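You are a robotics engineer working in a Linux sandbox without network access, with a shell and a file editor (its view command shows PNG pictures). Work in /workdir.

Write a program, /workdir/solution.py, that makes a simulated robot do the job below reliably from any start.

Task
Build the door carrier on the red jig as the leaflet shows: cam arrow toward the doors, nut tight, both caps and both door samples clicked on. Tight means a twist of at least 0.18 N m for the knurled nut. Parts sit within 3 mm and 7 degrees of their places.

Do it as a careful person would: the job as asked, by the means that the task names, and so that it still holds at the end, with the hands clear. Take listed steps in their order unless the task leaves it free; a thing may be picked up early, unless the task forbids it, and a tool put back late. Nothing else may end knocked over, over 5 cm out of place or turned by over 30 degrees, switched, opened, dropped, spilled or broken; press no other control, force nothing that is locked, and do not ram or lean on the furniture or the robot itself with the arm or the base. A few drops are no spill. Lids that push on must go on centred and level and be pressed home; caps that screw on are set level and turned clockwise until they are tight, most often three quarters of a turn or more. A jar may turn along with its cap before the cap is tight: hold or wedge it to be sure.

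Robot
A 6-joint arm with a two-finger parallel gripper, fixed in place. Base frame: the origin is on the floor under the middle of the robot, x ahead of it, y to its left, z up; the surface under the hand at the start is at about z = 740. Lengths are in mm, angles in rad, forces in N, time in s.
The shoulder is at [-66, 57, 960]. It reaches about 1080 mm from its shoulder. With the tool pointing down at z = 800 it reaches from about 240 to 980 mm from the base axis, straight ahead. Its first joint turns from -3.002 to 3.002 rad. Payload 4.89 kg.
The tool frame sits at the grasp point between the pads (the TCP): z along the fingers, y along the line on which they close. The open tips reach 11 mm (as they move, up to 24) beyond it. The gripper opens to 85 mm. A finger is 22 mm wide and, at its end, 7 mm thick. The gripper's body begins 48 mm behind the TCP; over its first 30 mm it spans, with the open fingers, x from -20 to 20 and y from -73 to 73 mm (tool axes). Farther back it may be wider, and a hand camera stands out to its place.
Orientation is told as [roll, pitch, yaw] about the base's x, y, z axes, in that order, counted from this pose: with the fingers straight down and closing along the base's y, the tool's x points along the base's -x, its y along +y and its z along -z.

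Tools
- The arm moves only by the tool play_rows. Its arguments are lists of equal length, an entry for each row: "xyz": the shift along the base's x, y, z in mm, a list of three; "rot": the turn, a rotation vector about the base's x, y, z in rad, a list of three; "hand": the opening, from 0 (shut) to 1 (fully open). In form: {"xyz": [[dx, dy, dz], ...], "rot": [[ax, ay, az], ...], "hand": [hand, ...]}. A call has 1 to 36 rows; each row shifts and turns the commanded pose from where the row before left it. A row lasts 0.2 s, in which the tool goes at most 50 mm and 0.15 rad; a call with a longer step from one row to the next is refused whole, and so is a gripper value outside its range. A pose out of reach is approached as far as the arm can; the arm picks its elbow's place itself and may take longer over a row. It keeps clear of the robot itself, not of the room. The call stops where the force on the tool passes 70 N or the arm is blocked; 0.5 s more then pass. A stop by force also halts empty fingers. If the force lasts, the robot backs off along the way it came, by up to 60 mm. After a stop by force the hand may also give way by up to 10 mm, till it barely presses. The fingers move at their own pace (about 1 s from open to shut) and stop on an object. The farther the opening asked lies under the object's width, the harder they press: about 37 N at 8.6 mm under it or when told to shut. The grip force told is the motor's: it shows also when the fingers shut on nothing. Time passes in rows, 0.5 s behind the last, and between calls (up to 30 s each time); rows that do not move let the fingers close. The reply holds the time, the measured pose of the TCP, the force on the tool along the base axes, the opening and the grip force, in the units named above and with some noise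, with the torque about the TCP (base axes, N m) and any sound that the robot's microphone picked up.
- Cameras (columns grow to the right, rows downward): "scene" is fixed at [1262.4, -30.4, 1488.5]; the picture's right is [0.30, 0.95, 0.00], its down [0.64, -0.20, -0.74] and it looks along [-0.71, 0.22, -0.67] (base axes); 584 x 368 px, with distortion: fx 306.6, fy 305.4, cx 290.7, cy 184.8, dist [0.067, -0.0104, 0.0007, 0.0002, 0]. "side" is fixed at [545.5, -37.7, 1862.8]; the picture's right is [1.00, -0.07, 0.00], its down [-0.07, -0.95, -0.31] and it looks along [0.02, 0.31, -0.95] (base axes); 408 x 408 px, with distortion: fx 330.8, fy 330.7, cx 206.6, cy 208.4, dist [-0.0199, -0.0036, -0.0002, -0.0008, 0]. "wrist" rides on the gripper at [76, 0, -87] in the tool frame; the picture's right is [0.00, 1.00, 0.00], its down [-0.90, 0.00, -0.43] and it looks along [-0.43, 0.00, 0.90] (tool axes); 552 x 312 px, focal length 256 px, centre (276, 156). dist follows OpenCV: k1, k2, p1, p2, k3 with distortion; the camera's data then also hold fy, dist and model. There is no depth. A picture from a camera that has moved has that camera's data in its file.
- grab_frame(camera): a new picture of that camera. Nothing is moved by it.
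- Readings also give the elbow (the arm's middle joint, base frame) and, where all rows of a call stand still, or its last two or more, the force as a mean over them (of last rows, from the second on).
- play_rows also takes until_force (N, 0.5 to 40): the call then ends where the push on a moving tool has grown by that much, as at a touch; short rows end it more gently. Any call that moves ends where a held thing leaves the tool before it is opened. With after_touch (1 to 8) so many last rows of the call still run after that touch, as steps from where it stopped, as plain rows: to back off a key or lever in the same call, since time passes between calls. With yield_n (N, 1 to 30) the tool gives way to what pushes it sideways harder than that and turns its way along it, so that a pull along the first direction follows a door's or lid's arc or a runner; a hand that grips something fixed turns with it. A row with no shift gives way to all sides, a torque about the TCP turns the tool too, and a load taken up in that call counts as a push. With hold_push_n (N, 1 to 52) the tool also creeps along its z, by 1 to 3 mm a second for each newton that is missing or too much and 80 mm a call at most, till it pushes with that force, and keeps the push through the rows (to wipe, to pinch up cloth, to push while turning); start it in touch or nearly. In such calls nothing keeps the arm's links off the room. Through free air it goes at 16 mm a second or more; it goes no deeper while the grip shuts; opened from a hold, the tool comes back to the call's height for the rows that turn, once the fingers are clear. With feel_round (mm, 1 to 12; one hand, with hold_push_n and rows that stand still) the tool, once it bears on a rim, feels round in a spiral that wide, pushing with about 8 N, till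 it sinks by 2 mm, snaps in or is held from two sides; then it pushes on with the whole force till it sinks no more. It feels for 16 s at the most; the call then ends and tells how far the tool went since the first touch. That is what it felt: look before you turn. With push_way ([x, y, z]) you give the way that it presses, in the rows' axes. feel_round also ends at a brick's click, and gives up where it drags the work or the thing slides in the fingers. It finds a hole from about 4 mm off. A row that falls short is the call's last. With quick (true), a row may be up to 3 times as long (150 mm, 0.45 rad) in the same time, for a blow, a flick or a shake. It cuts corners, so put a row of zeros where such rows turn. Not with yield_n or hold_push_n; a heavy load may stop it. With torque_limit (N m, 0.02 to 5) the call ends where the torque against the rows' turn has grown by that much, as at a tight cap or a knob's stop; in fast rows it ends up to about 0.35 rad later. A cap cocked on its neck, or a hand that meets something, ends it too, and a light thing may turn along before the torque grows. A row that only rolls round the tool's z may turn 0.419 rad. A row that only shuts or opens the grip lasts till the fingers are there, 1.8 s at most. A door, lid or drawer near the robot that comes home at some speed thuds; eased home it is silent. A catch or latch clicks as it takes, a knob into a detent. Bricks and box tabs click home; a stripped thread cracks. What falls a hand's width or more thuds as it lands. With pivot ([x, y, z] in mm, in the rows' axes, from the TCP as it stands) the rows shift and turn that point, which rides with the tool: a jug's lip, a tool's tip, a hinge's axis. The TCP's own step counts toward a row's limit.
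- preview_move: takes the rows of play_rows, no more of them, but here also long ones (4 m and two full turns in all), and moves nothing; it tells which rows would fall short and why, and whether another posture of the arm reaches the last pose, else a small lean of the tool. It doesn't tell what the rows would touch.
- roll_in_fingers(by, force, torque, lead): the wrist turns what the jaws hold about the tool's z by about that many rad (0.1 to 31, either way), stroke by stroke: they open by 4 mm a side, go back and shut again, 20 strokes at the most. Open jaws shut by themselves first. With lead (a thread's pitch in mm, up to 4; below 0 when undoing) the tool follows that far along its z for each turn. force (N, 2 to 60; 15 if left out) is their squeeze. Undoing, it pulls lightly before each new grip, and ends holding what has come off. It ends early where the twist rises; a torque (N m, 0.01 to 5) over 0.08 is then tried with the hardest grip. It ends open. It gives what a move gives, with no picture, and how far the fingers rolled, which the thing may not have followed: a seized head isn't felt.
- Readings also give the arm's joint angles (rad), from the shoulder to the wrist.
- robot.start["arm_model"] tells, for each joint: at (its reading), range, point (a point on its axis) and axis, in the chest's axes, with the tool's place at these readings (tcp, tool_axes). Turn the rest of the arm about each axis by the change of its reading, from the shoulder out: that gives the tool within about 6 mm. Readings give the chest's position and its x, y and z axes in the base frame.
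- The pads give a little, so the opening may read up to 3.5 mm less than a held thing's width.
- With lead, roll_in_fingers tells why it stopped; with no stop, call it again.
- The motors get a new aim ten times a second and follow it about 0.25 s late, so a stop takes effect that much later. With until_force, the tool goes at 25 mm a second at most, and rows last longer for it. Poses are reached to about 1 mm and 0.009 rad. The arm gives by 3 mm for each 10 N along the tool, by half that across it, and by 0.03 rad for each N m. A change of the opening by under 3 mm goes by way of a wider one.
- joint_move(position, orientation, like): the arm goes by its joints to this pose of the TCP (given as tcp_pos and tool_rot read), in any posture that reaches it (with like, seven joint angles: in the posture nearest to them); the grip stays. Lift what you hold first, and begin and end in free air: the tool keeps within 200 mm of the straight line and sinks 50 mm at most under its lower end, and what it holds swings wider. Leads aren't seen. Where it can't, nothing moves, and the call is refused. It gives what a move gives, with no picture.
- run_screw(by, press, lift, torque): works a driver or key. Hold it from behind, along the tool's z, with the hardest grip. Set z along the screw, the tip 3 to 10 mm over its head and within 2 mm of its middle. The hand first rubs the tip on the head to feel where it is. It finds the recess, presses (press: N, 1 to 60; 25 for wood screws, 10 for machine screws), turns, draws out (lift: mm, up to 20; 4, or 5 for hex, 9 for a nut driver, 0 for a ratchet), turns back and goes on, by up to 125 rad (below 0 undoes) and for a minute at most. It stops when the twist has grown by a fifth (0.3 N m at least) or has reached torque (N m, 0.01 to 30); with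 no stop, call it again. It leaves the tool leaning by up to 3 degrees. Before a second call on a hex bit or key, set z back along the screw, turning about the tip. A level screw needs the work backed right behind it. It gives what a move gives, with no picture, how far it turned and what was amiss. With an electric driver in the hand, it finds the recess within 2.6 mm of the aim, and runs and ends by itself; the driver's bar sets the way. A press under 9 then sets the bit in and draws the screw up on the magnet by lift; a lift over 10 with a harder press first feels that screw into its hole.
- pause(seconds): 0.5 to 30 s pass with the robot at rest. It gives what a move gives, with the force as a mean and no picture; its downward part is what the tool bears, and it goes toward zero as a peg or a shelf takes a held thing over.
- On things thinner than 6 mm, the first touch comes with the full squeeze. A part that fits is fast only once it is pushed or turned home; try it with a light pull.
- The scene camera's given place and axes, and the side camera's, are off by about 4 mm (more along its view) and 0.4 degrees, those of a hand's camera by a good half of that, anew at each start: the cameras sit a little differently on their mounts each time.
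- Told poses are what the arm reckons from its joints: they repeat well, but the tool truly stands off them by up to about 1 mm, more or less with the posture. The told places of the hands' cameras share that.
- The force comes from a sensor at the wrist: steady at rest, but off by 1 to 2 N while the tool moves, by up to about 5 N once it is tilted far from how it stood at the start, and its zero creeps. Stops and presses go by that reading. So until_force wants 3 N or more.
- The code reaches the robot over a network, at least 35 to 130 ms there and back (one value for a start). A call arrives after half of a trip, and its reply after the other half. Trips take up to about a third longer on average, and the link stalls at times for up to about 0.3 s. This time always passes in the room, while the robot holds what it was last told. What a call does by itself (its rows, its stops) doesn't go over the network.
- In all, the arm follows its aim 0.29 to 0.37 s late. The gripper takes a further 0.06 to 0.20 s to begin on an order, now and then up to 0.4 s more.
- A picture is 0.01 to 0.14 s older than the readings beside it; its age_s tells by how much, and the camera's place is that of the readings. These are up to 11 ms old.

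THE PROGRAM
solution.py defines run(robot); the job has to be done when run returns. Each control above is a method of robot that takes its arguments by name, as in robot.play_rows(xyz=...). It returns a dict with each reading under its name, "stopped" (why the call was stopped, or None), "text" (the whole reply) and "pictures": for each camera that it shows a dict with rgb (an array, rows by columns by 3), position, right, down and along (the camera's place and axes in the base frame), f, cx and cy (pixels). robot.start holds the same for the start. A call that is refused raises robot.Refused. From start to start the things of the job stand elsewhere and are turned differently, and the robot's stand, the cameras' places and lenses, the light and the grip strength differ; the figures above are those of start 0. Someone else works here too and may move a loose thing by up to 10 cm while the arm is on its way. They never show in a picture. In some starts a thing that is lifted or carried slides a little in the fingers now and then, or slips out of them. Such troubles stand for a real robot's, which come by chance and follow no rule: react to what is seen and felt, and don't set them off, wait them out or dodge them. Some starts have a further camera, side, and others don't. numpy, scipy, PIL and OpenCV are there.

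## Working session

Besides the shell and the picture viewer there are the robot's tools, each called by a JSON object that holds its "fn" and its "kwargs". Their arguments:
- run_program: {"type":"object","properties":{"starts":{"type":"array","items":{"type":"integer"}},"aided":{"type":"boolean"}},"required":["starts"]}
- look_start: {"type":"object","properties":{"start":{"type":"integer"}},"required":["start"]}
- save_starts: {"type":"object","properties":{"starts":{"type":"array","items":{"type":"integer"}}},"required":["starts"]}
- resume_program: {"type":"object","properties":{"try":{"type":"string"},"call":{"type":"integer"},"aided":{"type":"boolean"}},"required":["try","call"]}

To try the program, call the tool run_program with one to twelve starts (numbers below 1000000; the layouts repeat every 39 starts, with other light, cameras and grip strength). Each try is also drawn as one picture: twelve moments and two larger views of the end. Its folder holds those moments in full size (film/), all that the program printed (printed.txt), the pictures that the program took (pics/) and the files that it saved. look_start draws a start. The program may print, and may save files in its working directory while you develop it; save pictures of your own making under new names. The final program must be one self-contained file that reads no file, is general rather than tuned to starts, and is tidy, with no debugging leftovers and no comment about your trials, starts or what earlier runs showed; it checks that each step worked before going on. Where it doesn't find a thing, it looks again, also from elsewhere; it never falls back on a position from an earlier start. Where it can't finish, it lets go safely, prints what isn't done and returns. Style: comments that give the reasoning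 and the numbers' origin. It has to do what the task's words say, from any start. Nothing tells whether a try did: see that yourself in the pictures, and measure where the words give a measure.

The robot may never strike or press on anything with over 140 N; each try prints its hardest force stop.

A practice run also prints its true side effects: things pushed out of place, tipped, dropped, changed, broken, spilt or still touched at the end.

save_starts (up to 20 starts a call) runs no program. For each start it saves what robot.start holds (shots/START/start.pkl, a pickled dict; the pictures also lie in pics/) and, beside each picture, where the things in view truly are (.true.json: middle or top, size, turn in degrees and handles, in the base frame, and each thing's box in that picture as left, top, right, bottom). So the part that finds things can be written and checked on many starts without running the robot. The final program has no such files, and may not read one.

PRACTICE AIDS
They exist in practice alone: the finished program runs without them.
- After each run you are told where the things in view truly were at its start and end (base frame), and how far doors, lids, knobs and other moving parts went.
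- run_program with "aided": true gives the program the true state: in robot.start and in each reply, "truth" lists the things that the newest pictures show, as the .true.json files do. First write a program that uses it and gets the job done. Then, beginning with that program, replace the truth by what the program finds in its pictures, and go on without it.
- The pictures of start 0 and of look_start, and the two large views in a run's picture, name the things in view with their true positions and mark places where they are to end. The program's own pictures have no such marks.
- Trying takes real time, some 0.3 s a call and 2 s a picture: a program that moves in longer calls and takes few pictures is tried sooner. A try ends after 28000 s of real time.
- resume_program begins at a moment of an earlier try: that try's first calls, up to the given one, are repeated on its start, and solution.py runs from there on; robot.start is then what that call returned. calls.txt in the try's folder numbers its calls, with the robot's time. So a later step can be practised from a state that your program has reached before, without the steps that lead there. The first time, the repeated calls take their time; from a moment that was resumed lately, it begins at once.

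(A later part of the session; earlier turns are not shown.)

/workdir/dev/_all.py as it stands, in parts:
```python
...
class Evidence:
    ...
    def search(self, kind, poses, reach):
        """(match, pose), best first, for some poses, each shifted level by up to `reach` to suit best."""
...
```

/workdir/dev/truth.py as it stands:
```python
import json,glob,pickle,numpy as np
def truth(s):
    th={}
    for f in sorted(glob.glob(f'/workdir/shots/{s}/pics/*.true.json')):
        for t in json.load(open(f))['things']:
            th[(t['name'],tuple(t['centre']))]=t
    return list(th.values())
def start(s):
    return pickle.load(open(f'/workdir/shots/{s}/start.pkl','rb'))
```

```bash
cd /workdir; cat dev/dry.py dev/aid.py dev/lib.py dev/fake.py; ls; ls shots | head -50; cat runs/019_start19/log.txt | head -150
```

```text
"""logic test: kinematic robot, perception replaced by the truth"""
import lib
from aid import *
import truth as tr
WORLDS=pickle.load(open('/workdir/dev/worlds.pkl','rb'))
class Dry:
    class Refused(Exception): pass
    def __init__(s,n):
        s.start=dict(tr.start(n));s.T=pose(s.start['tcp_pos'],DOWN);s.t=0;s.op=85.;s.worst={};s.where=''
    def reply(s,stopped=None,heard=None):
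        return dict(stopped=stopped,heard=heard,text='',time=s.t,tcp_pos=list(s.T[:3,3]),tool_rot=list(Rotation.from_matrix(s.T[:3,:3]@DOWN).as_euler('xyz')),contact_force=[0,0,0],moment=[0,0,0],opening=s.op,finger_force=0)
    def play_rows(s,xyz,rot,hand,**k):
        assert len(xyz)<=36
        H=s.job.hand;W=H.world;st=[f.name for f in traceback.extract_stack()];where=[n for n in st if n in('pick','lay_down','line_up','insert','tighten','make_room','put_on','look_at','stand_clear')][-1]
        op=85*hand[-1]
        if where=='pick' and st[-4]=='set_opening' and 'let_go' not in st: s.op=op+12 if op else 11.8
        elif not H.held: s.op=op
        for d,w in zip(xyz,rot):
            assert np.linalg.norm(d)<=50 and np.linalg.norm(w)<=.15,(d,w)
            s.T=pose(s.T[:3,3]+d,pose(turn=w)[:3,:3]@s.T[:3,:3]);s.t+=max(.2,np.linalg.norm(d)/25*('until_force' in k))
            if W.kinematics.solve(s.T)[0]<-6: s.worst['reach '+where]=W.kinematics.solve(s.T)[0]
            if 'go' in st:
                g=W.clearance(s.T,hand_boxes(s.op),[H.held],5)
                if H.held: g=min([g]+[gap_between(H.held.shape,s.T@H.grip,t) for t in W.things if t is not H.held and np.linalg.norm(t.middle-s.T[:3,3])<t.shape.radius+H.held.shape.radius+60])
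                if g<0: s.worst[where+str(H.held and H.held.kind)]=round(g,1)
        s.t+=.7
        if where=='insert' and 'touch' in st: s.T=shifted(s.T,-unit(np.array(xyz[0]))*(11.5 if H.held.kind=='nut' else 3));return s.reply('touch','snap')
        if where=='lay_down' and 'touch' in st: s.T=shifted(s.T,Z*2);return s.reply('touch')
        return s.reply()
    def roll_in_fingers(s,**k):
        s.T=shifted(s.T,-8.5*Z);s.op+=8;return s.reply('rose to the torque')
    def grab_frame(s,camera):
        C=s.T@HAND_CAMERA
        return dict(pictures={'wrist':dict(rgb=np.zeros((312,552,3),np.uint8),position=C[:3,3],right=C[:3,0],down=C[:3,1],along=C[:3,2],f=256.,cx=276.,cy=156.)})
lib.refit=lambda world,thing,views,sigma,**k: Fit(thing.T.copy(),.8,100)
def inspect(self,t):
    v=self.hand.look_at(t.middle,170,rad(25),None,t);v2=v and self.hand.look_at(t.middle,150,rad(38),None,t,[v])
    if not v2: OUT.append('NOVIEW '+t.kind)
    t.doubtful=False;return True
Scout.inspect=inspect;Scout.refind=lambda self,t: False
_lay=Job.lay_down
def lay(self,visit=None):
    t=self.hand.held;_lay(self,visit);up=comes_to_rest(t.kind,tuple(t.T[2,:3].round(3)))
    R=pose(turn=turn_between(t.T[:3,:3]@up,Z))@t.T;t.T=t.shape.lying(R,*apply(t.T,t.shape.centre)[:2],740);t.level=True
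    if t.kind in TWO_FACED and t.T[2,2]<0: t.T=t.T@pose(2*t.shape.centre,X*np.pi)
    OUT.append('>table t%.0f'%np.degrees(tilt_of(t.T)))
Job.lay_down=lay
_pick=Job.pick
def pick(self,p):
    l=np.degrees([lean_of(p.pick.T),lean_of(p.place.T)])
    if l.max()>17 or p.cost>3.2 or not hasattr(p.place,'seat'): OUT.append('%s %.1f l%.0f/%.0f'%(p.thing.kind,p.cost,*l))
    _pick(self,p)
Job.pick=pick
_push=Planner.push
def push(self,steps):
    r=_push(self,steps)
    if r: OUT.append('PUSH %.0f l%.0f left %.1f'%(np.linalg.norm(r[0]),np.degrees(lean_of(r[1])),self.crowding(steps,shifted(self.world.all('jig')[0].T,r[0]))))
    elif self.crowding(steps[:1],self.world.all('jig')[0].T)>1: OUT.append('CROWDED')
    return r
Planner.push=push
def setup(s):
    r=Dry(s);j=r.job=Job(r);W=j.world;th,top,room=WORLDS[s];W.top,W.room=top.astype(np.float32),room.astype(np.float32)
    for k,T,l in th: W.things.append(Thing(k,T.copy()));W.things[-1].level=l;W.things[-1].doubtful=SHAPES[k].radius<40
    j.scout.jig=W.all('jig')[0];j.steps=leaflet_steps(j.scout.jig)
    for k,n in PARTS.items():
        while len(W.all(k))<n: t=Thing(k,np.eye(4));t.T=flat(*j.planner.free_spots(t)[0],740);W.things.append(t)
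    return r,j
OUT=[]
if __name__=='__main__':
  for s in map(int,sys.argv[1:]):
    OUT.clear();t0=time.time();r,j=setup(s)
    try:
        j.scout.find_parts(j.scout.jig.middle)
        for step in j.steps: j.put_on(step)
        j.stand_clear()
    except Trouble as e: OUT.append('TROUBLE %s @%s'%(e,j.to_do[0].name))
    except Exception: OUT.append(traceback.format_exc()[-500:])
    print(s,'; '.join(OUT),r.worst or '','| %ds cpu%d'%(r.t,time.time()-t0),flush=True)
"""development only: truth as Things, and a recording wrapper round the robot"""
from lib import *
import pickle,time,zlib,traceback
KIND={'carrier jig':'jig','carrier arm':'arm','pivot bush':'bush','left door holder':'left holder','right door holder':'right holder','pivot cap':'cap','door sample':'door','knurled nut':'nut','damper':'damper','cam':'cam','leaflet':'leaflet'}
def thing_of(t):
    k=KIND.get(t['name'])
    if not k: return None
    sh=SHAPES[k];yaw=rad(t['yaw']+{'left holder':-90,'right holder':-90,'cam':-90}.get(k,0))
    return Thing(k,flat(*t['centre'],yaw)@flat(*-sh.middle))
def true_things(T):
    out=[x for x in map(thing_of,T) if x]
    for x in list(out):
        if 'holder' in x.kind:
            s=1 if x.kind[0]=='r' else -1
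            out.append(Thing(x.kind.split()[0]+' board',x.T@inv(flat(69*s,-125,12,rad(90)))))
    return out
class Rec:
    def __init__(s,robot):
        s._r=robot;s.start=robot.start;s.Refused=robot.Refused;s.f=open('rec.pkl','wb');s._log('start',{},robot.start);s.n=0
    def _log(s,name,k,r):
        r=dict(r)
        if r.get('pictures'): r['pictures']={c:{**p,'rgb':cv2.imencode('.png',p['rgb'])[1]} for c,p in r['pictures'].items()}
        pickle.dump((name,k,r),s.f);s.f.flush()
    def __getattr__(s,name):
        def f(**k):
            r=getattr(s._r,name)(**k);s.n+=1;s._log(name,k,r);return r
        return f
def load(path):
    out=[]
    with open(path+'/rec.pkl','rb') as f:
        while 1:
            try: n,k,r=pickle.load(f)
            except (EOFError,pickle.UnpicklingError): return out
            for p in (r.get('pictures') or {}).values(): p['rgb']=cv2.imdecode(p['rgb'],1)
            out.append((n,k,r))
def layout(st):
    """the saved truth of the layout that this start shows"""
    import truth as tr
    T=st['truth'];key=lambda t:(t['name'],)+tuple(t['centre'])
    best=max(range(39),key=lambda s:sum(any(t['name']==u['name'] and np.abs(np.subtract(t['centre'],u['centre'])).max()<3 for u in T) for t in tr.truth(s)))
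    return best,tr.truth(best)
def guess_leaflet(W):
    b=[t.T for t in W.all('left board','right board')];c=(b[0][:3,3]+b[1][:3,3])/2
    yaw=rad(45)*round((yaw_of(b[0])+yaw_of(b[1]))/2/rad(45))
    return flat(*c,yaw)
def true_world(st):
    s,T=layout(st);K=Kinematics(st);W=World(K);W.things=true_things(T);B=guess_leaflet(W);best=None
    import truth as tr
    vs=[View(p) for c,p in tr.start(s)['pictures'].items() if c!='wrist']
    for dy in (200,240,280):
      for dx in (-60,0,60):
        for a in (-6,6):
            f=fit(SHAPES['leaflet'],B@flat(dx,dy,0,rad(a)),vs,[18,15,0,0,0,.06])
            if best is None or f.score>best.score: best=f
    W.things.append(Thing('leaflet',best.T));W.set_outline(apply(B,ring(rect(-600,600,-200,560),0)))
    return s,W
import glob,os,sys,types
def source():
    return ''.join(open(f).read() for f in sorted(glob.glob('/workdir/src/*.py')))
exec(compile(source(),'/workdir/dev/_all.py','exec'),globals())
open('/workdir/dev/_all.py','w').write(source())
np.set_printoptions(precision=2,suppress=True,linewidth=160)
def up(im,k): return cv2.resize(im,None,fx=k,fy=k,interpolation=cv2.INTER_CUBIC)
def gam(im,g=0.75): return (255*(im/255.)**g).astype(np.uint8)
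def grid(ims,n):
    ims=list(ims)
    while len(ims)%n: ims.append(np.zeros_like(ims[0]))
    return np.vstack([np.hstack(ims[i:i+n]) for i in range(0,len(ims),n)])
def overlay(view,things,k=3,size=None,at=None,text=None,g=.75):
    im=up(gam(view.rgb[:,:,::-1],g),k).copy();cols=[(0,255,0),(255,0,255),(0,255,255),(255,255,0),(0,0,255)]
    for n,(sh,T) in enumerate(things):
        i=sh.visible(T,view.eye);p=apply(T,sh.points[i]);p=p[view.sees(p,[t for m,t in enumerate(things) if m!=n])]
        for u,v in (view.project(p)+.5)*k-.5:
            cv2.circle(im,(int(round(u)),int(round(v))),1 if k>3.5 else 0,cols[n%5],-1)
            if k<=3.5: im[int(round(v)):int(round(v))+2,int(round(u)):int(round(u))+2]=cols[n%5]
    if size:
        sh,T=things[0] if things else (None,None)
        c=(view.project(apply(T,sh.middle) if at is None else np.array(at,float))+.5)*k
        im=cv2.getRectSubPix(im,size,(float(np.round(c[0]))+.5,float(np.round(c[1]))+.5))
    if text: cv2.putText(im,text,(3,15),0,.5,(0,255,255),1)
    return im
"""a kinematic stand-in for the robot: checks that calls are legal and that paths are clear"""
from aid import *
import truth as tr
class Fake:
    class Refused(Exception): pass
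    def __init__(s,n):
        s.start=dict(tr.start(n));s.start['truth']=tr.truth(n);s.T=pose(s.start['tcp_pos'],DOWN);s.t=0;s.op=85.;s.path=[]
    def reply(s):
        return dict(stopped=None,text='',time=s.t,tcp_pos=list(s.T[:3,3]),tool_rot=list(Rotation.from_matrix(s.T[:3,:3]@DOWN).as_euler('xyz')),contact_force=[0,0,0],moment=[0,0,0],opening=s.op,finger_force=0)
    def play_rows(s,xyz,rot,hand,**k):
        assert len(xyz)<=36
        for d,w,h in zip(xyz,rot,hand):
            assert np.linalg.norm(d)<=50 and np.linalg.norm(w)<=.15,(d,w)
            s.T=pose(s.T[:3,3]+d,pose(turn=w)[:3,:3]@s.T[:3,:3]);s.t+=.2;s.op=85*h;s.path.append(s.T)
        s.t+=.7;return s.reply()
    def grab_frame(s,camera):
        C=s.T@HAND_CAMERA
        return dict(pictures={'wrist':dict(rgb=np.zeros((312,552,3),np.uint8),position=C[:3,3],right=C[:3,0],down=C[:3,1],along=C[:3,2],f=256.,cx=276.,cy=156.)})
if __name__=='__main__':
    import exp3,os;os.chdir('/tmp')
    for n in map(int,sys.argv[1:]):
        f=Fake(n);exp3.run(f);_,W=true_world(f.start)
        print(n,f.t,len(f.path),min(W.clearance(T,hand_boxes(85)) for T in f.path),min(W.kinematics.solve(T)[0] for T in f.path))
dev
pics
runs
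shots
solution.py
src
start0
v
0
1
10
11
12
13
14
15
16
17
18
19
2
20
21
22
23
24
25
26
27
28
29
3
30
31
32
33
34
35
36
37
38
4
5
6
7
8
9
6 8/3   large jig 3 [666.1 428.6 740.0] -123.12
6 8/7   large leaflet 5 [807.8 667.9 740.0] -51.51
8 18/7   refit calibrate jig 0.73 760 [-2.2 1.8 0.3 0.0 0.0 0.0] truth[1.4 0.1 -0.6] t0
10 22/7   refit calibrate jig 0.66 586 [-0.8 1.5 -0.2 0.0 0.0 0.2] truth[0.1 0.5 -0.1] t0
12 26/8   refit calibrate jig 0.75 906 [-0.5 1.8 -0.1 0.0 0.0 0.0] truth[-0.3 0.1 -0.2] t0
14 30/8   refit calibrate jig 0.73 757 [-1.2 2.4 0.5 0.0 0.0 0.0] truth[0.4 -0.6 -0.7] t0
14 30/11   large right board 7 [837.6 256.9 740.0] -45.08
14 30/12   large right board 7 [385.6 710.0 740.0] 134.90
16 39/13   refit survey right board 0.71 592 [-0.1 0.5 0.0 0.0 0.0 -0.0] 
16 39/13   refit survey arm 0.67 938 [-0.4 0.9 0.0 0.0 0.0 0.1] truth[-0.4 0.8 -0.2] t0
16 39/13   refit survey door 0.66 690 [0.1 0.3 0.0 0.0 0.0 0.6] truth[-0.5 1.4 0.1] t90
16 39/14   refit survey right holder 0.47 996 [-0.5 0.5 0.0 0.0 0.0 -0.2] truth[0.7 1.5 -0.5] t90
18 46/14   refit survey left board 0.80 558 [0.3 -0.7 0.0 0.0 0.0 -0.0] 
18 46/14   refit survey arm 0.58 1028 [0.2 0.3 0.0 0.0 0.0 0.3] truth[-0.1 0.6 -0.2] t0
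18 46/14   refit survey door 0.63 829 [0.2 0.5 0.0 0.0 0.0 -0.0] truth[-0.6 0.4 0.1] t90
18 46/14   refit survey left holder 0.49 999 [-1.6 1.5 0.0 0.0 0.0 0.3] truth[-0.0 1.5 -0.5] t90
18 46/14 ===== search for the parts
18 46/16   spot cam 9 [552.0 765.0 752.0] [893.0 448.0 740.0]
20 51/17   locate cam 1 0.84 0.57 lead 1.85 level True tilt 0.00 [552.4 767.0 752.0] truth[0.2 -0.4 0.0] t0
22 56/20   locate cam 2 0.84 0.63 lead 1.85 level True tilt 0.00 [552.5 766.9 752.0] truth[0.2 -0.4 0.0] t0
22 56/20   spot nut 9 [898.0 458.0 740.0] [464.0 886.0 740.0] [480.0 817.0 752.0] [1047.0 590.0 740.0] [497.0 768.0 752.0]
24 62/21   locate nut 1 0.72 0.58 lead 3.56 level True tilt 0.00 [897.2 458.3 740.0] truth[-0.2 0.7 -0.4] t0
26 66/23   locate nut 2 0.67 0.63 lead 9.00 level True tilt 0.00 [897.1 458.3 740.0] truth[-0.1 0.7 -0.4] t0
26 66/23   spot damper 9 [958.0 160.0 740.0] [328.0 857.0 740.0]
28 72/24   locate damper 1 0.63 0.68 lead 1.10 level True tilt 180.00 [958.3 159.6 757.8] truth[-0.6 1.2 0.1] t0
30 78/27   locate damper 2 0.59 0.76 lead 1.48 level True tilt 0.00 [958.3 159.9 740.0] truth[-0.5 1.0 0.1] t0
30 78/27   spot damper 9 [328.0 857.0 740.0]
32 88/29   locate damper 1 0.64 0.66 lead 1.68 level True tilt 0.00 [327.1 857.2 740.0] truth[0.6 0.4 0.1] t0
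34 95/32   locate damper 2 0.56 0.76 lead 1.74 level True tilt 0.00 [327.5 857.3 740.0] truth[0.3 0.3 0.1] t0
34 95/33   spot bush 9 [865.0 404.0 752.0] [437.0 564.0 740.0]
36 104/33   locate bush 1 0.75 0.68 lead 3.38 level True tilt 0.00 [864.7 405.0 752.0] truth[0.3 -0.0 0.1] t0
38 107/34   locate bush 2 0.75 0.78 lead 7.83 level True tilt 0.00 [864.7 404.8 752.0] truth[0.3 0.2 0.1] t0
38 107/35   spot bush 9 [437.0 564.0 740.0]
40 114/36   locate bush 1 0.81 0.60 lead 9.00 level True tilt 0.00 [438.1 561.5 740.0] truth[-0.1 0.5 0.1] t0
42 118/37   locate bush 2 0.79 0.70 lead 5.25 level True tilt 0.00 [437.8 561.7 740.0] truth[0.2 0.3 0.1] t0
42 118/38   spot cap 9 [470.0 896.0 740.0] [804.0 400.0 740.0] [1053.0 592.0 740.0] [1006.0 549.0 740.0]
44 123/39   locate cap 1 0.86 0.51 lead 1.40 level False tilt 11.48 [465.8 898.3 743.2] truth[0.3 0.6 -3.0] t0
46 128/40   locate cap 2 0.77 0.57 lead 1.27 level True tilt 0.00 [467.0 896.5 740.0] truth[0.0 1.5 0.1] t0
48 132/41   locate cap 3 0.79 0.57 lead 1.48 level True tilt 0.00 [467.2 896.8 740.0] truth[-0.2 1.2 0.1] t0
48 132/42   spot cap 9 [804.0 400.0 740.0] [1053.0 592.0 740.0] [1006.0 549.0 740.0]
50 139/43   locate cap 1 0.48 0.60 lead 1.07 level False tilt 108.88 [804.5 396.2 753.3] truth[0.2 -1.2 0.9] t45
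52 143/45   locate cap 2 0.71 0.61 lead 2.19 level False tilt 39.67 [805.9 397.7 746.6] truth[-0.4 0.6 0.1] t45
52 143/45 ===== right arm
52 143/48 PICK arm cost 0.43 lean [0.0 0.0] w 36.00 [90.0 0.0 4.5] open 49.00 to seat
55 154/48   refit pick arm 0.69 264 [0.8 0.8 -0.0 0.0 0.0 -0.1] truth[-1.1 -0.1 -0.2] t0
60 163/48   refit pick arm 0.80 138 [0.1 0.2 1.2 0.5 -0.5 0.2] truth[-0.4 -0.0 -0.3] t0
61 167/48   held 36.10 [0.1 -0.2 0.6 0.0 -0.5 0.0]
64 173/49   refit check_grip arm 0.83 138 [0.2 0.0 0.3 0.0 -0.1 -0.0] truth[-1.7 0.3 -0.0] t1
64 173/49   refit check_grip arm 0.88 139 [0.3 0.0 0.9 0.1 -0.5 -0.0] truth[-1.7 0.3 0.1] t1
64 173/49   refit check_grip arm 0.88 139 [0.4 -0.0 0.9 0.1 -0.6 -0.1] truth[-1.8 0.3 0.2] t1
64 173/49   refit <genexpr> jig 0.83 198 [0.4 -0.2 0.0 0.0 0.0 0.0] truth[0.1 0.2 -0.3] t0
64 173/49   refit <genexpr> jig 0.83 197 [0.6 0.1 0.0 0.0 0.0 0.1] truth[-0.1 0.1 -0.3] t0
68 180/49   touch insert [-0.0 -0.0 -24.0] True [-0.7 0.5 -1.8]
68 180/49 INSERTED right arm True short 0.18 off [-0.5 -0.1 0.2]  F [-0.7 0.5 -1.8]
71 183/49   refit seated arm 0.72 233 [0.8 0.0 0.1 -0.0 0.0 -0.1] truth[-1.5 -0.2 -0.5] t0
71 183/49 >> right arm: on
71 183/49 ===== left arm
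71 183/52 PICK arm cost 0.49 lean [0.0 0.0] w 36.00 [90.0 0.0 4.5] open 49.00 to seat
74 191/52   refit pick arm 0.78 263 [1.2 1.0 -0.0 0.0 0.0 -0.3] truth[-1.0 -0.7 -0.2] t0
79 200/52   refit pick arm 0.87 102 [-0.0 -0.1 0.4 0.2 -0.2 -0.1] truth[-1.3 -0.2 -0.1] t0
80 203/52   held 36.10 [-0.2 0.0 -1.3 0.3 -0.3 0.1]
83 210/53   refit check_grip arm 0.86 103 [0.1 -0.1 0.0 -0.0 -0.0 0.0] truth[-0.7 1.2 -0.2] t1
83 210/53   refit check_grip arm 0.90 103 [0.2 -0.5 -0.1 -0.3 -0.1 0.0] truth[-0.7 1.6 0.3] t1
83 210/53   refit check_grip arm 0.79 123 [0.3 -0.7 -0.8 -0.1 0.0 0.1] truth[-0.8 1.8 0.6] t1
83 210/53   refit <genexpr> jig 0.81 200 [-0.4 0.3 0.0 -0.0 -0.0 -0.0] truth[0.5 -0.1 -0.3] t0
83 210/53   refit <genexpr> jig 0.81 200 [-0.4 0.2 0.0 -0.0 0.0 -0.0] truth[0.5 -0.1 -0.3] t0
86 217/53 INSERTED left arm True short -0.29 off [0.2 -0.1 -0.3]  F [-1.4 0.0 2.2]
89 220/53   refit seated arm 0.82 237 [0.0 -0.5 0.0 0.0 -0.0 -0.2] truth[-0.9 2.3 -0.3] t0
89 220/53 >> left arm: on
89 220/53 ===== right damper
89 220/54 PICK damper cost 1.22 lean [0.0 0.0] w 14.00 [-4.0 0.0 33.9] open 27.00 to seat
92 227/54   refit pick damper 0.62 101 [0.3 0.1 -0.0 0.0 0.0 -0.4] truth[-0.7 1.0 0.1] t0
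96 234/54   refit pick damper 0.64 62 [0.1 -0.3 0.0 -0.0 -0.0 -0.2] truth[-1.1 1.0 1.1] t0
97 238/54   held 14.10 [-0.7 -0.3 -1.1 0.2 -0.0 0.3]
100 246/54   refit check_grip damper 0.53 62 [0.2 -0.1 -0.1 -0.0 -0.0 -0.0] truth[0.2 1.2 0.4] t0
100 246/54   refit check_grip damper 0.56 61 [-0.1 -0.4 -1.0 -1.3 0.7 -0.0] truth[0.4 1.3 1.2] t0
100 246/54   refit check_grip damper 0.65 59 [3.3 3.4 4.4 1.6 -1.6 -0.2] truth[-2.6 -2.0 -3.7] t0
100 246/54   refit <genexpr> jig 0.71 416 [0.4 0.1 -0.1 0.0 -0.0 -0.0] truth[0.1 -0.2 -0.3] t0
100 246/54   refit <genexpr> jig 0.71 418 [0.4 0.2 -0.1 -0.0 -0.0 -0.0] truth[0.0 -0.3 -0.3] t0
103 250/54   touch insert [-0.0 -0.0 -16.0] True [-0.4 0.7 0.9]
104 250/54    ! play_rows None stopped in row 2: it sank and bears again, or is held from two sides; the commanded pose is now the measured o
105 255/54    ! play_rows None stopped in row 2: it sank and bears again, or is held from two sides; the commanded pose is now the measured o
105 261/54 INSERTED right damper False short 5.07 off [-4.0 -0.2 5.1]  F [-0.9 -0.6 0.8]
109 267/54   refit check_grip damper 0.49 60 [-0.0 -0.1 0.1 -0.0 0.0 -0.0] truth[-2.6 -2.4 -3.1] t2
109 267/54   refit check_grip damper 0.59 60 [-0.8 -1.3 -1.0 -1.3 0.8 -0.0] truth[-1.9 -1.4 -2.2] t2
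109 267/54   refit check_grip damper 0.67 64 [-2.4 -3.9 -4.1 -3.0 1.9 0.1] truth[-0.6 0.8 0.6] t2
109 267/55   refit <genexpr> jig 0.70 419 [0.2 -0.0 -0.0 -0.0 0.0 0.0] truth[-0.1 -0.2 -0.3] t0
109 267/55   refit <genexpr> jig 0.70 419 [0.2 -0.0 -0.0 0.0 0.0 0.0] truth[-0.1 -0.2 -0.2] t0
111 270/55   touch insert [-0.0 -0.0 -16.0] True [-0.6 0.5 0.8]
112 270/55    ! play_rows None stopped in row 2: it sank and bears again, or is held from two sides; the commanded pose is now the measured o
113 275/55    ! play_rows None stopped in row 2: it sank and bears again, or is held from two sides; the commanded pose is now the measured o
113 281/55 INSERTED right damper False short 4.88 off [-3.9 -0.4 4.9]  F [-0.6 -0.6 0.8]
117 287/55   refit check_grip damper 0.49 60 [-0.1 -0.0 0.0 -0.0 0.0 0.0] truth[-2.5 -2.5 -3.9] t2
117 287/55   refit check_grip damper 0.59 61 [-0.8 -1.2 -0.9 -1.2 0.8 -0.0] truth[-2.0 -1.5 -3.1] t2
117 287/55   refit check_grip damper 0.66 62 [-2.0 -3.3 -3.4 -2.6 1.6 0.0] truth[-0.8 0.3 -0.8] t2
117 287/55   refit <genexpr> jig 0.69 416 [0.0 -0.1 -0.0 -0.0 -0.0 0.0] truth[-0.1 -0.1 -0.2] t0
117 287/55   refit <genexpr> jig 0.69 418 [0.0 -0.1 -0.0 -0.0 -0.0 0.0] truth[-0.1 -0.1 -0.2] t0
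121 292/55   touch insert [-0.0 -0.0 -16.0] True [0.0 0.7 0.8]
122 292/55    ! play_rows None stopped in row 2: it sank and bears again, or is held from two sides; the commanded pose is now the measured o
123 326/55 INSERTED right damper False short 11.89 off [10.8 0.9 11.9]  F [1.9 2.9 6.9]
124 328/55 >> right damper: the damper does not go in
124 328/55 STOCK
127 332/56   large jig 1 [664.8 430.3 740.0] -122.84
127 332/56   refit refind jig 0.76 625 [-0.5 -0.3 0.0 0.0 0.0 0.2] truth[0.5 0.3 -0.2] t0
127 332/56   refit refind jig 0.76 629 [0.0 0.0 0.0 0.0 0.0 0.0] truth[0.6 0.4 -0.2] t0
129 336/57   large right board 2 [837.4 257.0 740.0] -45.19
129 336/57   refit refind right board 0.85 244 [-0.1 -0.3 0.0 0.0 0.0 -0.1] 
129 336/57   refit refind right board 0.85 243 [-0.0 0.0 0.0 0.0 0.0 -0.0] 
129 336/57 LAY damper
132 347/58   touch lay_down [-0.0 -0.0 -17.0] True [-0.8 0.2 0.8]
136 351/59   locate damper 1 0.74 0.69 lead 1.06 level True tilt 0.00 [602.8 279.5 740.0] truth[-0.3 0.6 0.1] t0
138 355/61   locate damper 2 0.68 0.78 lead 1.16 level True tilt 0.00 [602.8 279.3 740.0] truth[-0.3 0.7 0.1] t0
140 362/65   locate damper 3 0.60 0.82 lead 1.46 level True tilt 0.00 [602.6 279.4 740.0] truth[-0.1 0.6 0.1] t0
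140 362/65 PICK damper cost 0.90 lean [0.0 0.0] w 14.00 [0.0 0.0 33.9] open 27.00 to seat
143 372/65   refit pick damper 0.65 116 [-0.9 -0.3 -0.0 0.0 0.0 -1.0] truth[0.8 1.1 0.1] t0
147 380/65   refit pick damper 0.58 84 [-0.2 -0.3 0.0 -0.0 -0.1 -1.5] truth[1.1 -0.1 1.1] t0
148 384/65   held 14.10 [-0.2 0.3 -1.2 -0.0 -0.1 1.6]
151 391/66   refit check_grip damper 0.40 85 [-0.0 -0.1 -0.0 -0.0 0.0 0.0] truth[0.2 -1.0 0.4] t0
151 391/66   refit check_grip damper 0.45 85 [-0.5 -0.8 1.0 -1.5 0.9 0.0] truth[0.5 -0.5 -0.8] t0
151 391/66   refit check_grip damper 0.60 84 [0.3 -1.1 0.5 0.3 -0.8 0.5] truth[-0.1 0.1 -0.1] t0
151 391/66   refit <genexpr> jig 0.65 396 [0.2 0.4 0.0 0.0 -0.0 -0.0] truth[0.4 -0.1 -0.3] t0
151 391/66   refit <genexpr> jig 0.65 396 [0.2 0.4 0.0 -0.0 0.0 -0.0] truth[0.3 -0.1 -0.3] t0
156 398/66   touch insert [-0.0 -0.0 -16.0] True [-0.2 0.8 -2.8]
157 398/66    ! play_rows None stopped in row 2: it sank and bears again, or is held from two sides; the commanded pose is now the measured o
157 404/66 INSERTED right damper True short 0.42 off [-1.7 -0.3 0.4]  F [-1.2 -0.9 1.0]
160 408/66   refit seated damper 0.65 98 [0.1 0.4 0.1 -0.0 0.0 0.1] truth[0.6 0.3 0.0] t0
160 408/66 >> right damper: on
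160 408/66 ===== left damper
160 408/67 PICK damper cost 2.42 lean [0.0 0.0] w 50.00 [0.0 0.0 33.6] open 63.00 to seat
163 415/67   refit pick damper 0.65 125 [0.8 0.1 0.0 0.0 0.0 0.6] truth[-0.5 0.2 0.1] t0
167 423/67   refit pick damper 0.49 84 [0.1 -0.0 -0.0 0.0 0.0 -0.0] truth[-0.6 -0.1 1.1] t0
168 426/67   held 50.20 [0.1 -0.0 1.0 0.0 0.1 0.0]
170 433/67    ! play_rows thud stopped in row 5: the held thing left the tool; the commanded pose is now the measured one
170 434/67 >> left damper: the damper slipped out of the fingers
170 434/67 STOCK
171 434/67    ! play_rows thud 
172 435/67    ! play_rows thud 
173 438/68   large jig 1 [664.8 430.1 740.0] -122.90
173 438/68   refit refind jig 0.67 625 [-0.2 -0.5 0.0 -0.0 -0.0 -0.0] truth[0.5 0.4 -0.3] t0
173 438/68   refit refind jig 0.68 632 [0.0 0.0 0.0 0.0 0.0 0.0] truth[0.6 0.5 -0.2] t0
175 441/69   large right board 2 [838.0 257.3 740.0] 134.81
175 441/69   refit refind right board 0.84 187 [0.5 0.2 0.0 0.0 0.0 0.0] 
175 441/69   refit refind right board 0.84 188 [-0.0 -0.0 0.0 0.0 0.0 0.0] 
175 441/69   spot damper 2 [758.0 432.0 740.0]
177 446/71   locate damper 1 0.48 0.26 lead 1.11 level True tilt 90.00 [748.8 434.1 757.8] truth[0.8 2.5 -10.8] t90
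179 455/74   locate damper 2 0.70 0.53 lead 2.58 level True tilt 90.00 [749.6 435.7 746.9] truth[-0.1 0.9 0.1] t90
179 455/75 PICK damper cost 4.10 lean [15.0 52.5] w 50.00 [0.0 -21.1 18.2] open 63.00 to [618.6 271.7 767.5]
182 463/75   refit pick damper 0.79 126 [-0.2 -0.4 -0.0 0.0 -0.0 0.1] truth[0.1 1.3 0.1] t90
186 471/75   refit pick damper 0.53 75 [0.6 -0.2 -0.1 0.0 0.2 -0.2] truth[-0.6 0.1 0.3] t90
187 474/75   held 50.20 [1.2 0.0 -0.4 -0.0 0.0 0.1]
```

View /workdir/start0/pics/000_scene.png

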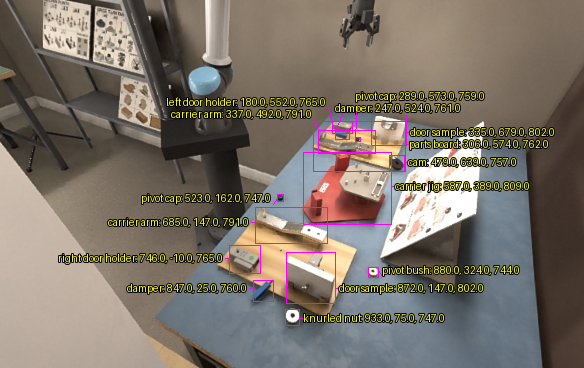

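```bash
cd /workdir; for s in 27 7 37; do echo "=== $s"; grep -n -E "=====|>>|PICK|locate" runs/019_start$s/log.txt | tail -22 | cut -c1-170; ls runs/019_start$s/ck | tr '\n' ' '; done
```

```text
=== 27
336:653 1383/241   locate damper 1 0.62 0.71 lead 3.19 level True tilt 90.00 [143.2 695.3 746.9] truth[-0.2 -0.5 0.1] t90
337:655 1387/243   locate damper 2 0.53 0.79 lead 1.67 level True tilt 90.00 [143.5 695.6 746.9] truth[-0.5 -0.4 0.1] t90
338:655 1387/243 >> left damper: no grip takes the damper to its seat
343:658 1392/246 PICK damper cost 4.70 lean [0.0 0.0] w 18.00 [0.0 19.3 9.0] open 31.00 to [130.1 695.4 766.2]
348:673 1423/247   locate damper 1 0.57 0.72 lead 1.05 level True tilt 90.00 [136.8 690.1 746.9] truth[0.2 -0.3 0.1] t90
349:675 1427/249   locate damper 2 0.53 0.80 lead 1.68 level True tilt 90.00 [136.9 690.2 746.9] truth[0.1 -0.3 0.1] t90
350:675 1427/251 PICK damper cost 4.70 lean [0.0 0.0] w 18.00 [0.0 19.3 9.0] open 31.00 to [130.1 695.4 766.2]
355:690 1459/252   locate damper 1 0.62 0.72 lead 1.08 level True tilt 90.00 [137.4 690.1 746.9] truth[0.6 -0.3 0.1] t90
356:692 1462/254   locate damper 2 0.55 0.80 lead 1.66 level True tilt 90.00 [137.5 690.2 746.9] truth[0.5 -0.2 0.1] t90
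357:692 1462/257 PICK damper cost 4.70 lean [0.0 0.0] w 18.00 [0.0 19.3 9.0] open 31.00 to [130.1 695.4 766.2]
363:708 1495/258   locate damper 1 0.60 0.72 lead 1.16 level True tilt 90.00 [137.4 689.8 746.9] truth[-0.4 -0.1 0.1] t90
364:710 1498/259   locate damper 2 0.55 0.79 lead 1.67 level True tilt 90.00 [137.6 690.3 746.9] truth[-0.6 0.0 0.1] t90
365:710 1498/262 PICK damper cost 4.70 lean [0.0 0.0] w 18.00 [0.0 19.3 9.0] open 31.00 to [130.1 695.4 766.2]
371:725 1529/263   locate damper 1 0.62 0.71 lead 1.23 level True tilt 90.00 [138.0 690.7 746.9] truth[-0.0 -0.9 0.1] t90
372:727 1533/264   locate damper 2 0.58 0.80 lead 1.68 level True tilt 90.00 [138.1 690.7 746.9] truth[-0.1 -0.8 0.1] t90
373:727 1533/267 PICK damper cost 4.70 lean [0.0 0.0] w 18.00 [0.0 19.3 9.0] open 31.00 to [130.1 695.4 766.2]
379:742 1565/268   locate damper 1 0.64 0.72 lead 1.27 level True tilt 90.00 [137.5 690.3 746.9] truth[-0.5 -0.6 0.1] t90
380:744 1568/270   locate damper 2 0.57 0.79 lead 1.81 level True tilt 90.00 [137.5 690.9 746.9] truth[-0.6 -0.6 0.1] t90
381:744 1568/270 >> left damper: no grip takes the damper to its seat
386:747 1574/273 PICK damper cost 4.70 lean [0.0 0.0] w 18.00 [0.0 19.3 9.0] open 31.00 to [130.1 695.4 766.2]
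392:756 1596/274 >> left damper: the damper slipped out of the fingers
393:756 1596/274 >> Giving up: the left damper did not work out in 8 attempts. Not done: left damper, cam, nut, right bush, left bush, right holder, left holder, right ca
107.pkl 18.pkl 53.pkl 72.pkl 90.pkl === 7
90:113 254/57 PICK damper cost 2.55 lean [15.0 15.0] w 50.00 [0.0 2.5 32.8] open 63.00 to seat
103:133 294/58 >> right damper: on
104:133 294/58 ===== left damper
105:133 294/60 PICK damper cost 3.20 lean [15.0 14.9] w 14.00 [9.9 0.0 36.1] open 27.00 to seat
118:153 335/61 >> left damper: on
119:153 335/61 ===== cam
120:153 335/62 PICK cam cost 0.84 lean [0.0 0.1] w 56.00 [0.0 0.0 22.2] open 69.00 to seat
125:164 355/63 >> cam: the cam slipped out of the fingers
131:169 364/66   locate cam 1 0.81 0.58 lead 1.81 level True tilt 0.00 [579.4 724.5 752.0] truth[-0.0 0.8 0.0] t0
132:171 370/68   locate cam 2 0.75 0.63 lead 1.70 level True tilt 0.00 [579.3 724.8 752.0] truth[0.0 0.5 0.0] t0
133:171 370/68 PICK cam cost 0.90 lean [0.0 0.1] w 56.00 [0.0 0.0 22.2] open 69.00 to seat
144:189 408/69 >> cam: on
145:189 408/69 ===== nut
146:189 408/77 >> nut: no grip takes the nut to its seat
151:192 420/85 >> nut: no grip takes the nut to its seat
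156:194 429/93 >> nut: no grip takes the nut to its seat
161:196 438/100 >> nut: no grip takes the nut to its seat
166:198 446/109 >> nut: no grip takes the nut to its seat
171:200 456/117 >> nut: no grip takes the nut to its seat
176:202 464/123 >> nut: no grip takes the nut to its seat
181:204 472/131 >> nut: no grip takes the nut to its seat
182:204 472/131 >> Giving up: the nut did not work out in 8 attempts. Not done: nut, right bush, left bush, right holder, left holder, right cap, left cap, right door, le
113.pkl 133.pkl 153.pkl 18.pkl 189.pkl 57.pkl 95.pkl === 37
39:48 134/43   locate cap 1 0.85 0.59 lead 2.24 level True tilt 0.00 [516.7 166.1 740.0] truth[0.3 -0.1 0.1] t0
40:50 137/44   locate cap 2 0.82 0.66 lead 2.36 level True tilt 0.00 [516.8 166.2 740.0] truth[0.2 -0.2 0.1] t0
42:53 150/46   locate cap 1 0.69 0.60 lead 1.41 level True tilt 90.00 [327.4 526.7 749.9] truth[0.8 -0.1 0.1] t90
43:55 154/47   locate cap 2 0.61 0.61 lead 1.03 level True tilt 90.00 [327.3 526.9 749.9] truth[1.0 -0.3 0.1] t90
44:57 158/49   locate cap 3 0.70 0.56 lead 1.22 level True tilt 90.00 [318.9 537.3 749.9] truth[0.7 -0.0 0.1] t90
45:59 164/51   locate cap 4 0.67 0.58 lead 1.18 level True tilt 90.00 [318.8 537.2 749.9] truth[0.7 -0.0 0.1] t90
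46:59 164/51 ===== right arm
47:59 164/54 PICK arm cost 0.54 lean [0.0 0.0] w 36.00 [90.0 0.0 4.5] open 49.00 to seat
58:80 207/55 >> right arm: on
59:80 207/55 ===== left arm
60:80 207/58 PICK arm cost 0.39 lean [0.0 0.0] w 36.00 [90.0 0.0 4.5] open 49.00 to seat
65:89 229/58 >> left arm: the arm slipped out of the fingers
74:96 241/65   locate arm 1 0.77 0.68 lead 3.42 level False tilt 15.23 [427.7 640.9 758.2] truth[-0.5 0.4 1.0] t14
75:98 246/70   locate arm 2 0.78 0.74 lead 3.70 level False tilt 15.25 [428.0 640.6 757.2] truth[-0.4 0.1 0.3] t14
76:98 246/76 >> left arm: no grip takes the arm to its seat
84:103 263/86 >> left arm: no grip takes the arm to its seat
89:105 274/95 >> left arm: no grip takes the arm to its seat
94:107 283/101 >> left arm: no grip takes the arm to its seat
99:109 291/110 >> left arm: no grip takes the arm to its seat
104:111 301/117 >> left arm: no grip takes the arm to its seat
109:113 310/125 >> left arm: no grip takes the arm to its seat
110:113 310/125 >> Giving up: the left arm did not work out in 8 attempts. Not done: left arm, right damper, left damper, cam, nut, right bush, left bush, right holder, l
18.pkl 59.pkl 80.pkl 
```

```bash
cd /workdir; cat > dev/grips.py <<'E'
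import glob,re,numpy as np
rows=[]
for d in sorted(glob.glob('/workdir/runs/01[89]*')+glob.glob('/workdir/runs/0[2-9]*')):
    L=[l for l in open(d+'/log.txt') if 'check_grip' in l]
    by={}
    for l in L: by.setdefault(l.split()[0],[]).append(l)
    for n,ls in by.items():
        P=[]
        for l in ls:
            m=re.search(r'check_grip (.*?) ([\d.]+) (\d+) \[(.*?)\] truth\[(.*?)\]',l)
            if m: P.append((m[1],float(m[2]),np.array(m[4].split(),float),np.array(m[5].split(),float)))
        if len(P)==3: rows.append((d[-12:],n,P))
import collections
K=collections.defaultdict(list)
for d,n,P in rows:
    K[P[0][0]].append((P[0][1],np.linalg.norm(P[0][3])))
    b=max(P[1:],key=lambda p:p[1])
    if b[1]>1.12*P[0][1] and np.linalg.norm(b[2][:3])>1.8 or np.linalg.norm(P[0][3])>2.8: print(d,n,P[0][0],'still %.2f'%P[0][1],P[0][3],'slid %.2f'%b[1],b[2],b[3])
for k,v in K.items(): print(k,len(v),np.percentile(np.array(v)[:,0],[0,10,50]).round(2))
E
python dev/grips.py
```

```text
s/019_start0 223 left holder still 0.29 [ 0.1 -1.  -0.1] slid 0.45 [ 0.6 -2.7 -1.8 -2.2  0.  -0.3] [-0.3  1.2  0.9]
s/019_start0 259 cap still 0.64 [-0.7 -0.3  0.5] slid 0.76 [ 0.5  0.3 -1.9  0.  -0.2 -0. ] [-1.4 -0.9  2.1]
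s/019_start0 296 door still 0.45 [-0.  -0.1 -0.1] slid 0.73 [ 1.1 -1.9  1.2 -0.4 -0.4  0.5] [-0.7  0.8 -1.3]
/019_start11 194 bush still 0.56 [-0.4 -0.2 -0.6] slid 0.72 [ 0.3  1.3 -3.2 -1.5  1.   0. ] [-0.8 -1.8  2.5]
/019_start11 262 right holder still 0.42 [-0.3 -0.5  0.2] slid 0.52 [ 1.  -0.1 -1.5 -0.  -0.5  0.3] [-1.3 -0.5  1.3]
/019_start11 297 cap still 0.59 [-0.1 -0.6  0.7] slid 0.78 [ 1.2  1.7 -1.7 -1.5  2.2 -0. ] [-1.7 -2.5  2.4]
/019_start11 359 door still 0.55 [-3.2 -1.3 -3.4] slid 0.84 [-6.4  0.3 -3.8  0.2  3.8 -0.2] [-0.1 -1.3  0.5]
/019_start13 265 cap still 0.63 [ 0.7 -0.2 -0.1] slid 0.75 [ 1.8  0.2 -1.   0.1 -3.1 -0. ] [-0.5 -0.3  1. ]
/019_start19 100 damper still 0.53 [0.2 1.2 0.4] slid 0.65 [ 3.3  3.4  4.4  1.6 -1.6 -0.2] [-2.6 -2.  -3.7]
/019_start19 109 damper still 0.49 [-2.6 -2.4 -3.1] slid 0.67 [-2.4 -3.9 -4.1 -3.   1.9  0.1] [-0.6  0.8  0.6]
/019_start19 117 damper still 0.49 [-2.5 -2.5 -3.9] slid 0.66 [-2.  -3.3 -3.4 -2.6  1.6  0. ] [-0.8  0.3 -0.8]
/019_start19 321 left holder still 0.46 [-1.   0.4 -0.1] slid 0.55 [ 1.6 -0.4 -1.2  0.1 -0.5 -0.2] [-2.4  0.4  1.3]
/019_start19 369 cap still 0.54 [ 1.4  1.  -0.3] slid 0.75 [ 4.3  2.8 -1.8  1.  -1.8 -0. ] [-2.7 -1.6  1.6]
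/019_start27 64 arm still 0.69 [ 0.3 -1.9  0.5] slid 0.86 [-0.2 -0.7  3.3  1.8  0.  -0.1] [ 0.3 -1.2 -0. ]
/019_start27 83 arm still 0.10 [-1.7 -0.  -7.8] slid 0.83 [-0.2 -0.2 -3.  -0.  -2.8 -0.1] [-1.3 -0.  -0.3]
s/019_start3 76 arm still 0.26 [ 0.1 -1.3 -5.5] slid 0.85 [ 0.3 -1.3 -1.2  2.2 -0.2 -0.3] [ 0.6  0.2 -0.7]
s/019_start3 163 nut still 0.58 [ 1.4  1.  -1.7] slid 0.69 [ 1.2  0.9 -1.6  2.4 -2.7  0. ] [ 0.6  0.5 -0.1]
s/019_start3 186 bush still 0.47 [ 0.4  0.8 -2.1] slid 0.74 [-0.   0.3 -1.9  2.9 -0.2 -0. ] [ 0.3  0.5 -0.4]
s/019_start3 356 door still 0.43 [ 2.9  0.2 -3.1] slid 0.81 [ 4.6 -2.3 -2.8 -0.7 -2.7  0.1] [ 0.6  1.4 -0.2]
/019_start45 126 damper still 0.67 [0.2 0.1 0.3] slid 0.84 [ 1.2  1.1 -0.9  1.5 -1.7  0. ] [-0.7 -0.6  1.3]
arm 21 [0.1  0.69 0.73]
damper 23 [0.4  0.45 0.56]
cam 9 [0.6  0.64 0.7 ]
nut 8 [0.45 0.54 0.62]
bush 18 [0.47 0.56 0.63]
right holder 9 [0.42 0.47 0.5 ]
left holder 8 [0.29 0.4  0.46]
cap 14 [0.54 0.6  0.71]
door 12 [0.43 0.45 0.64]
```

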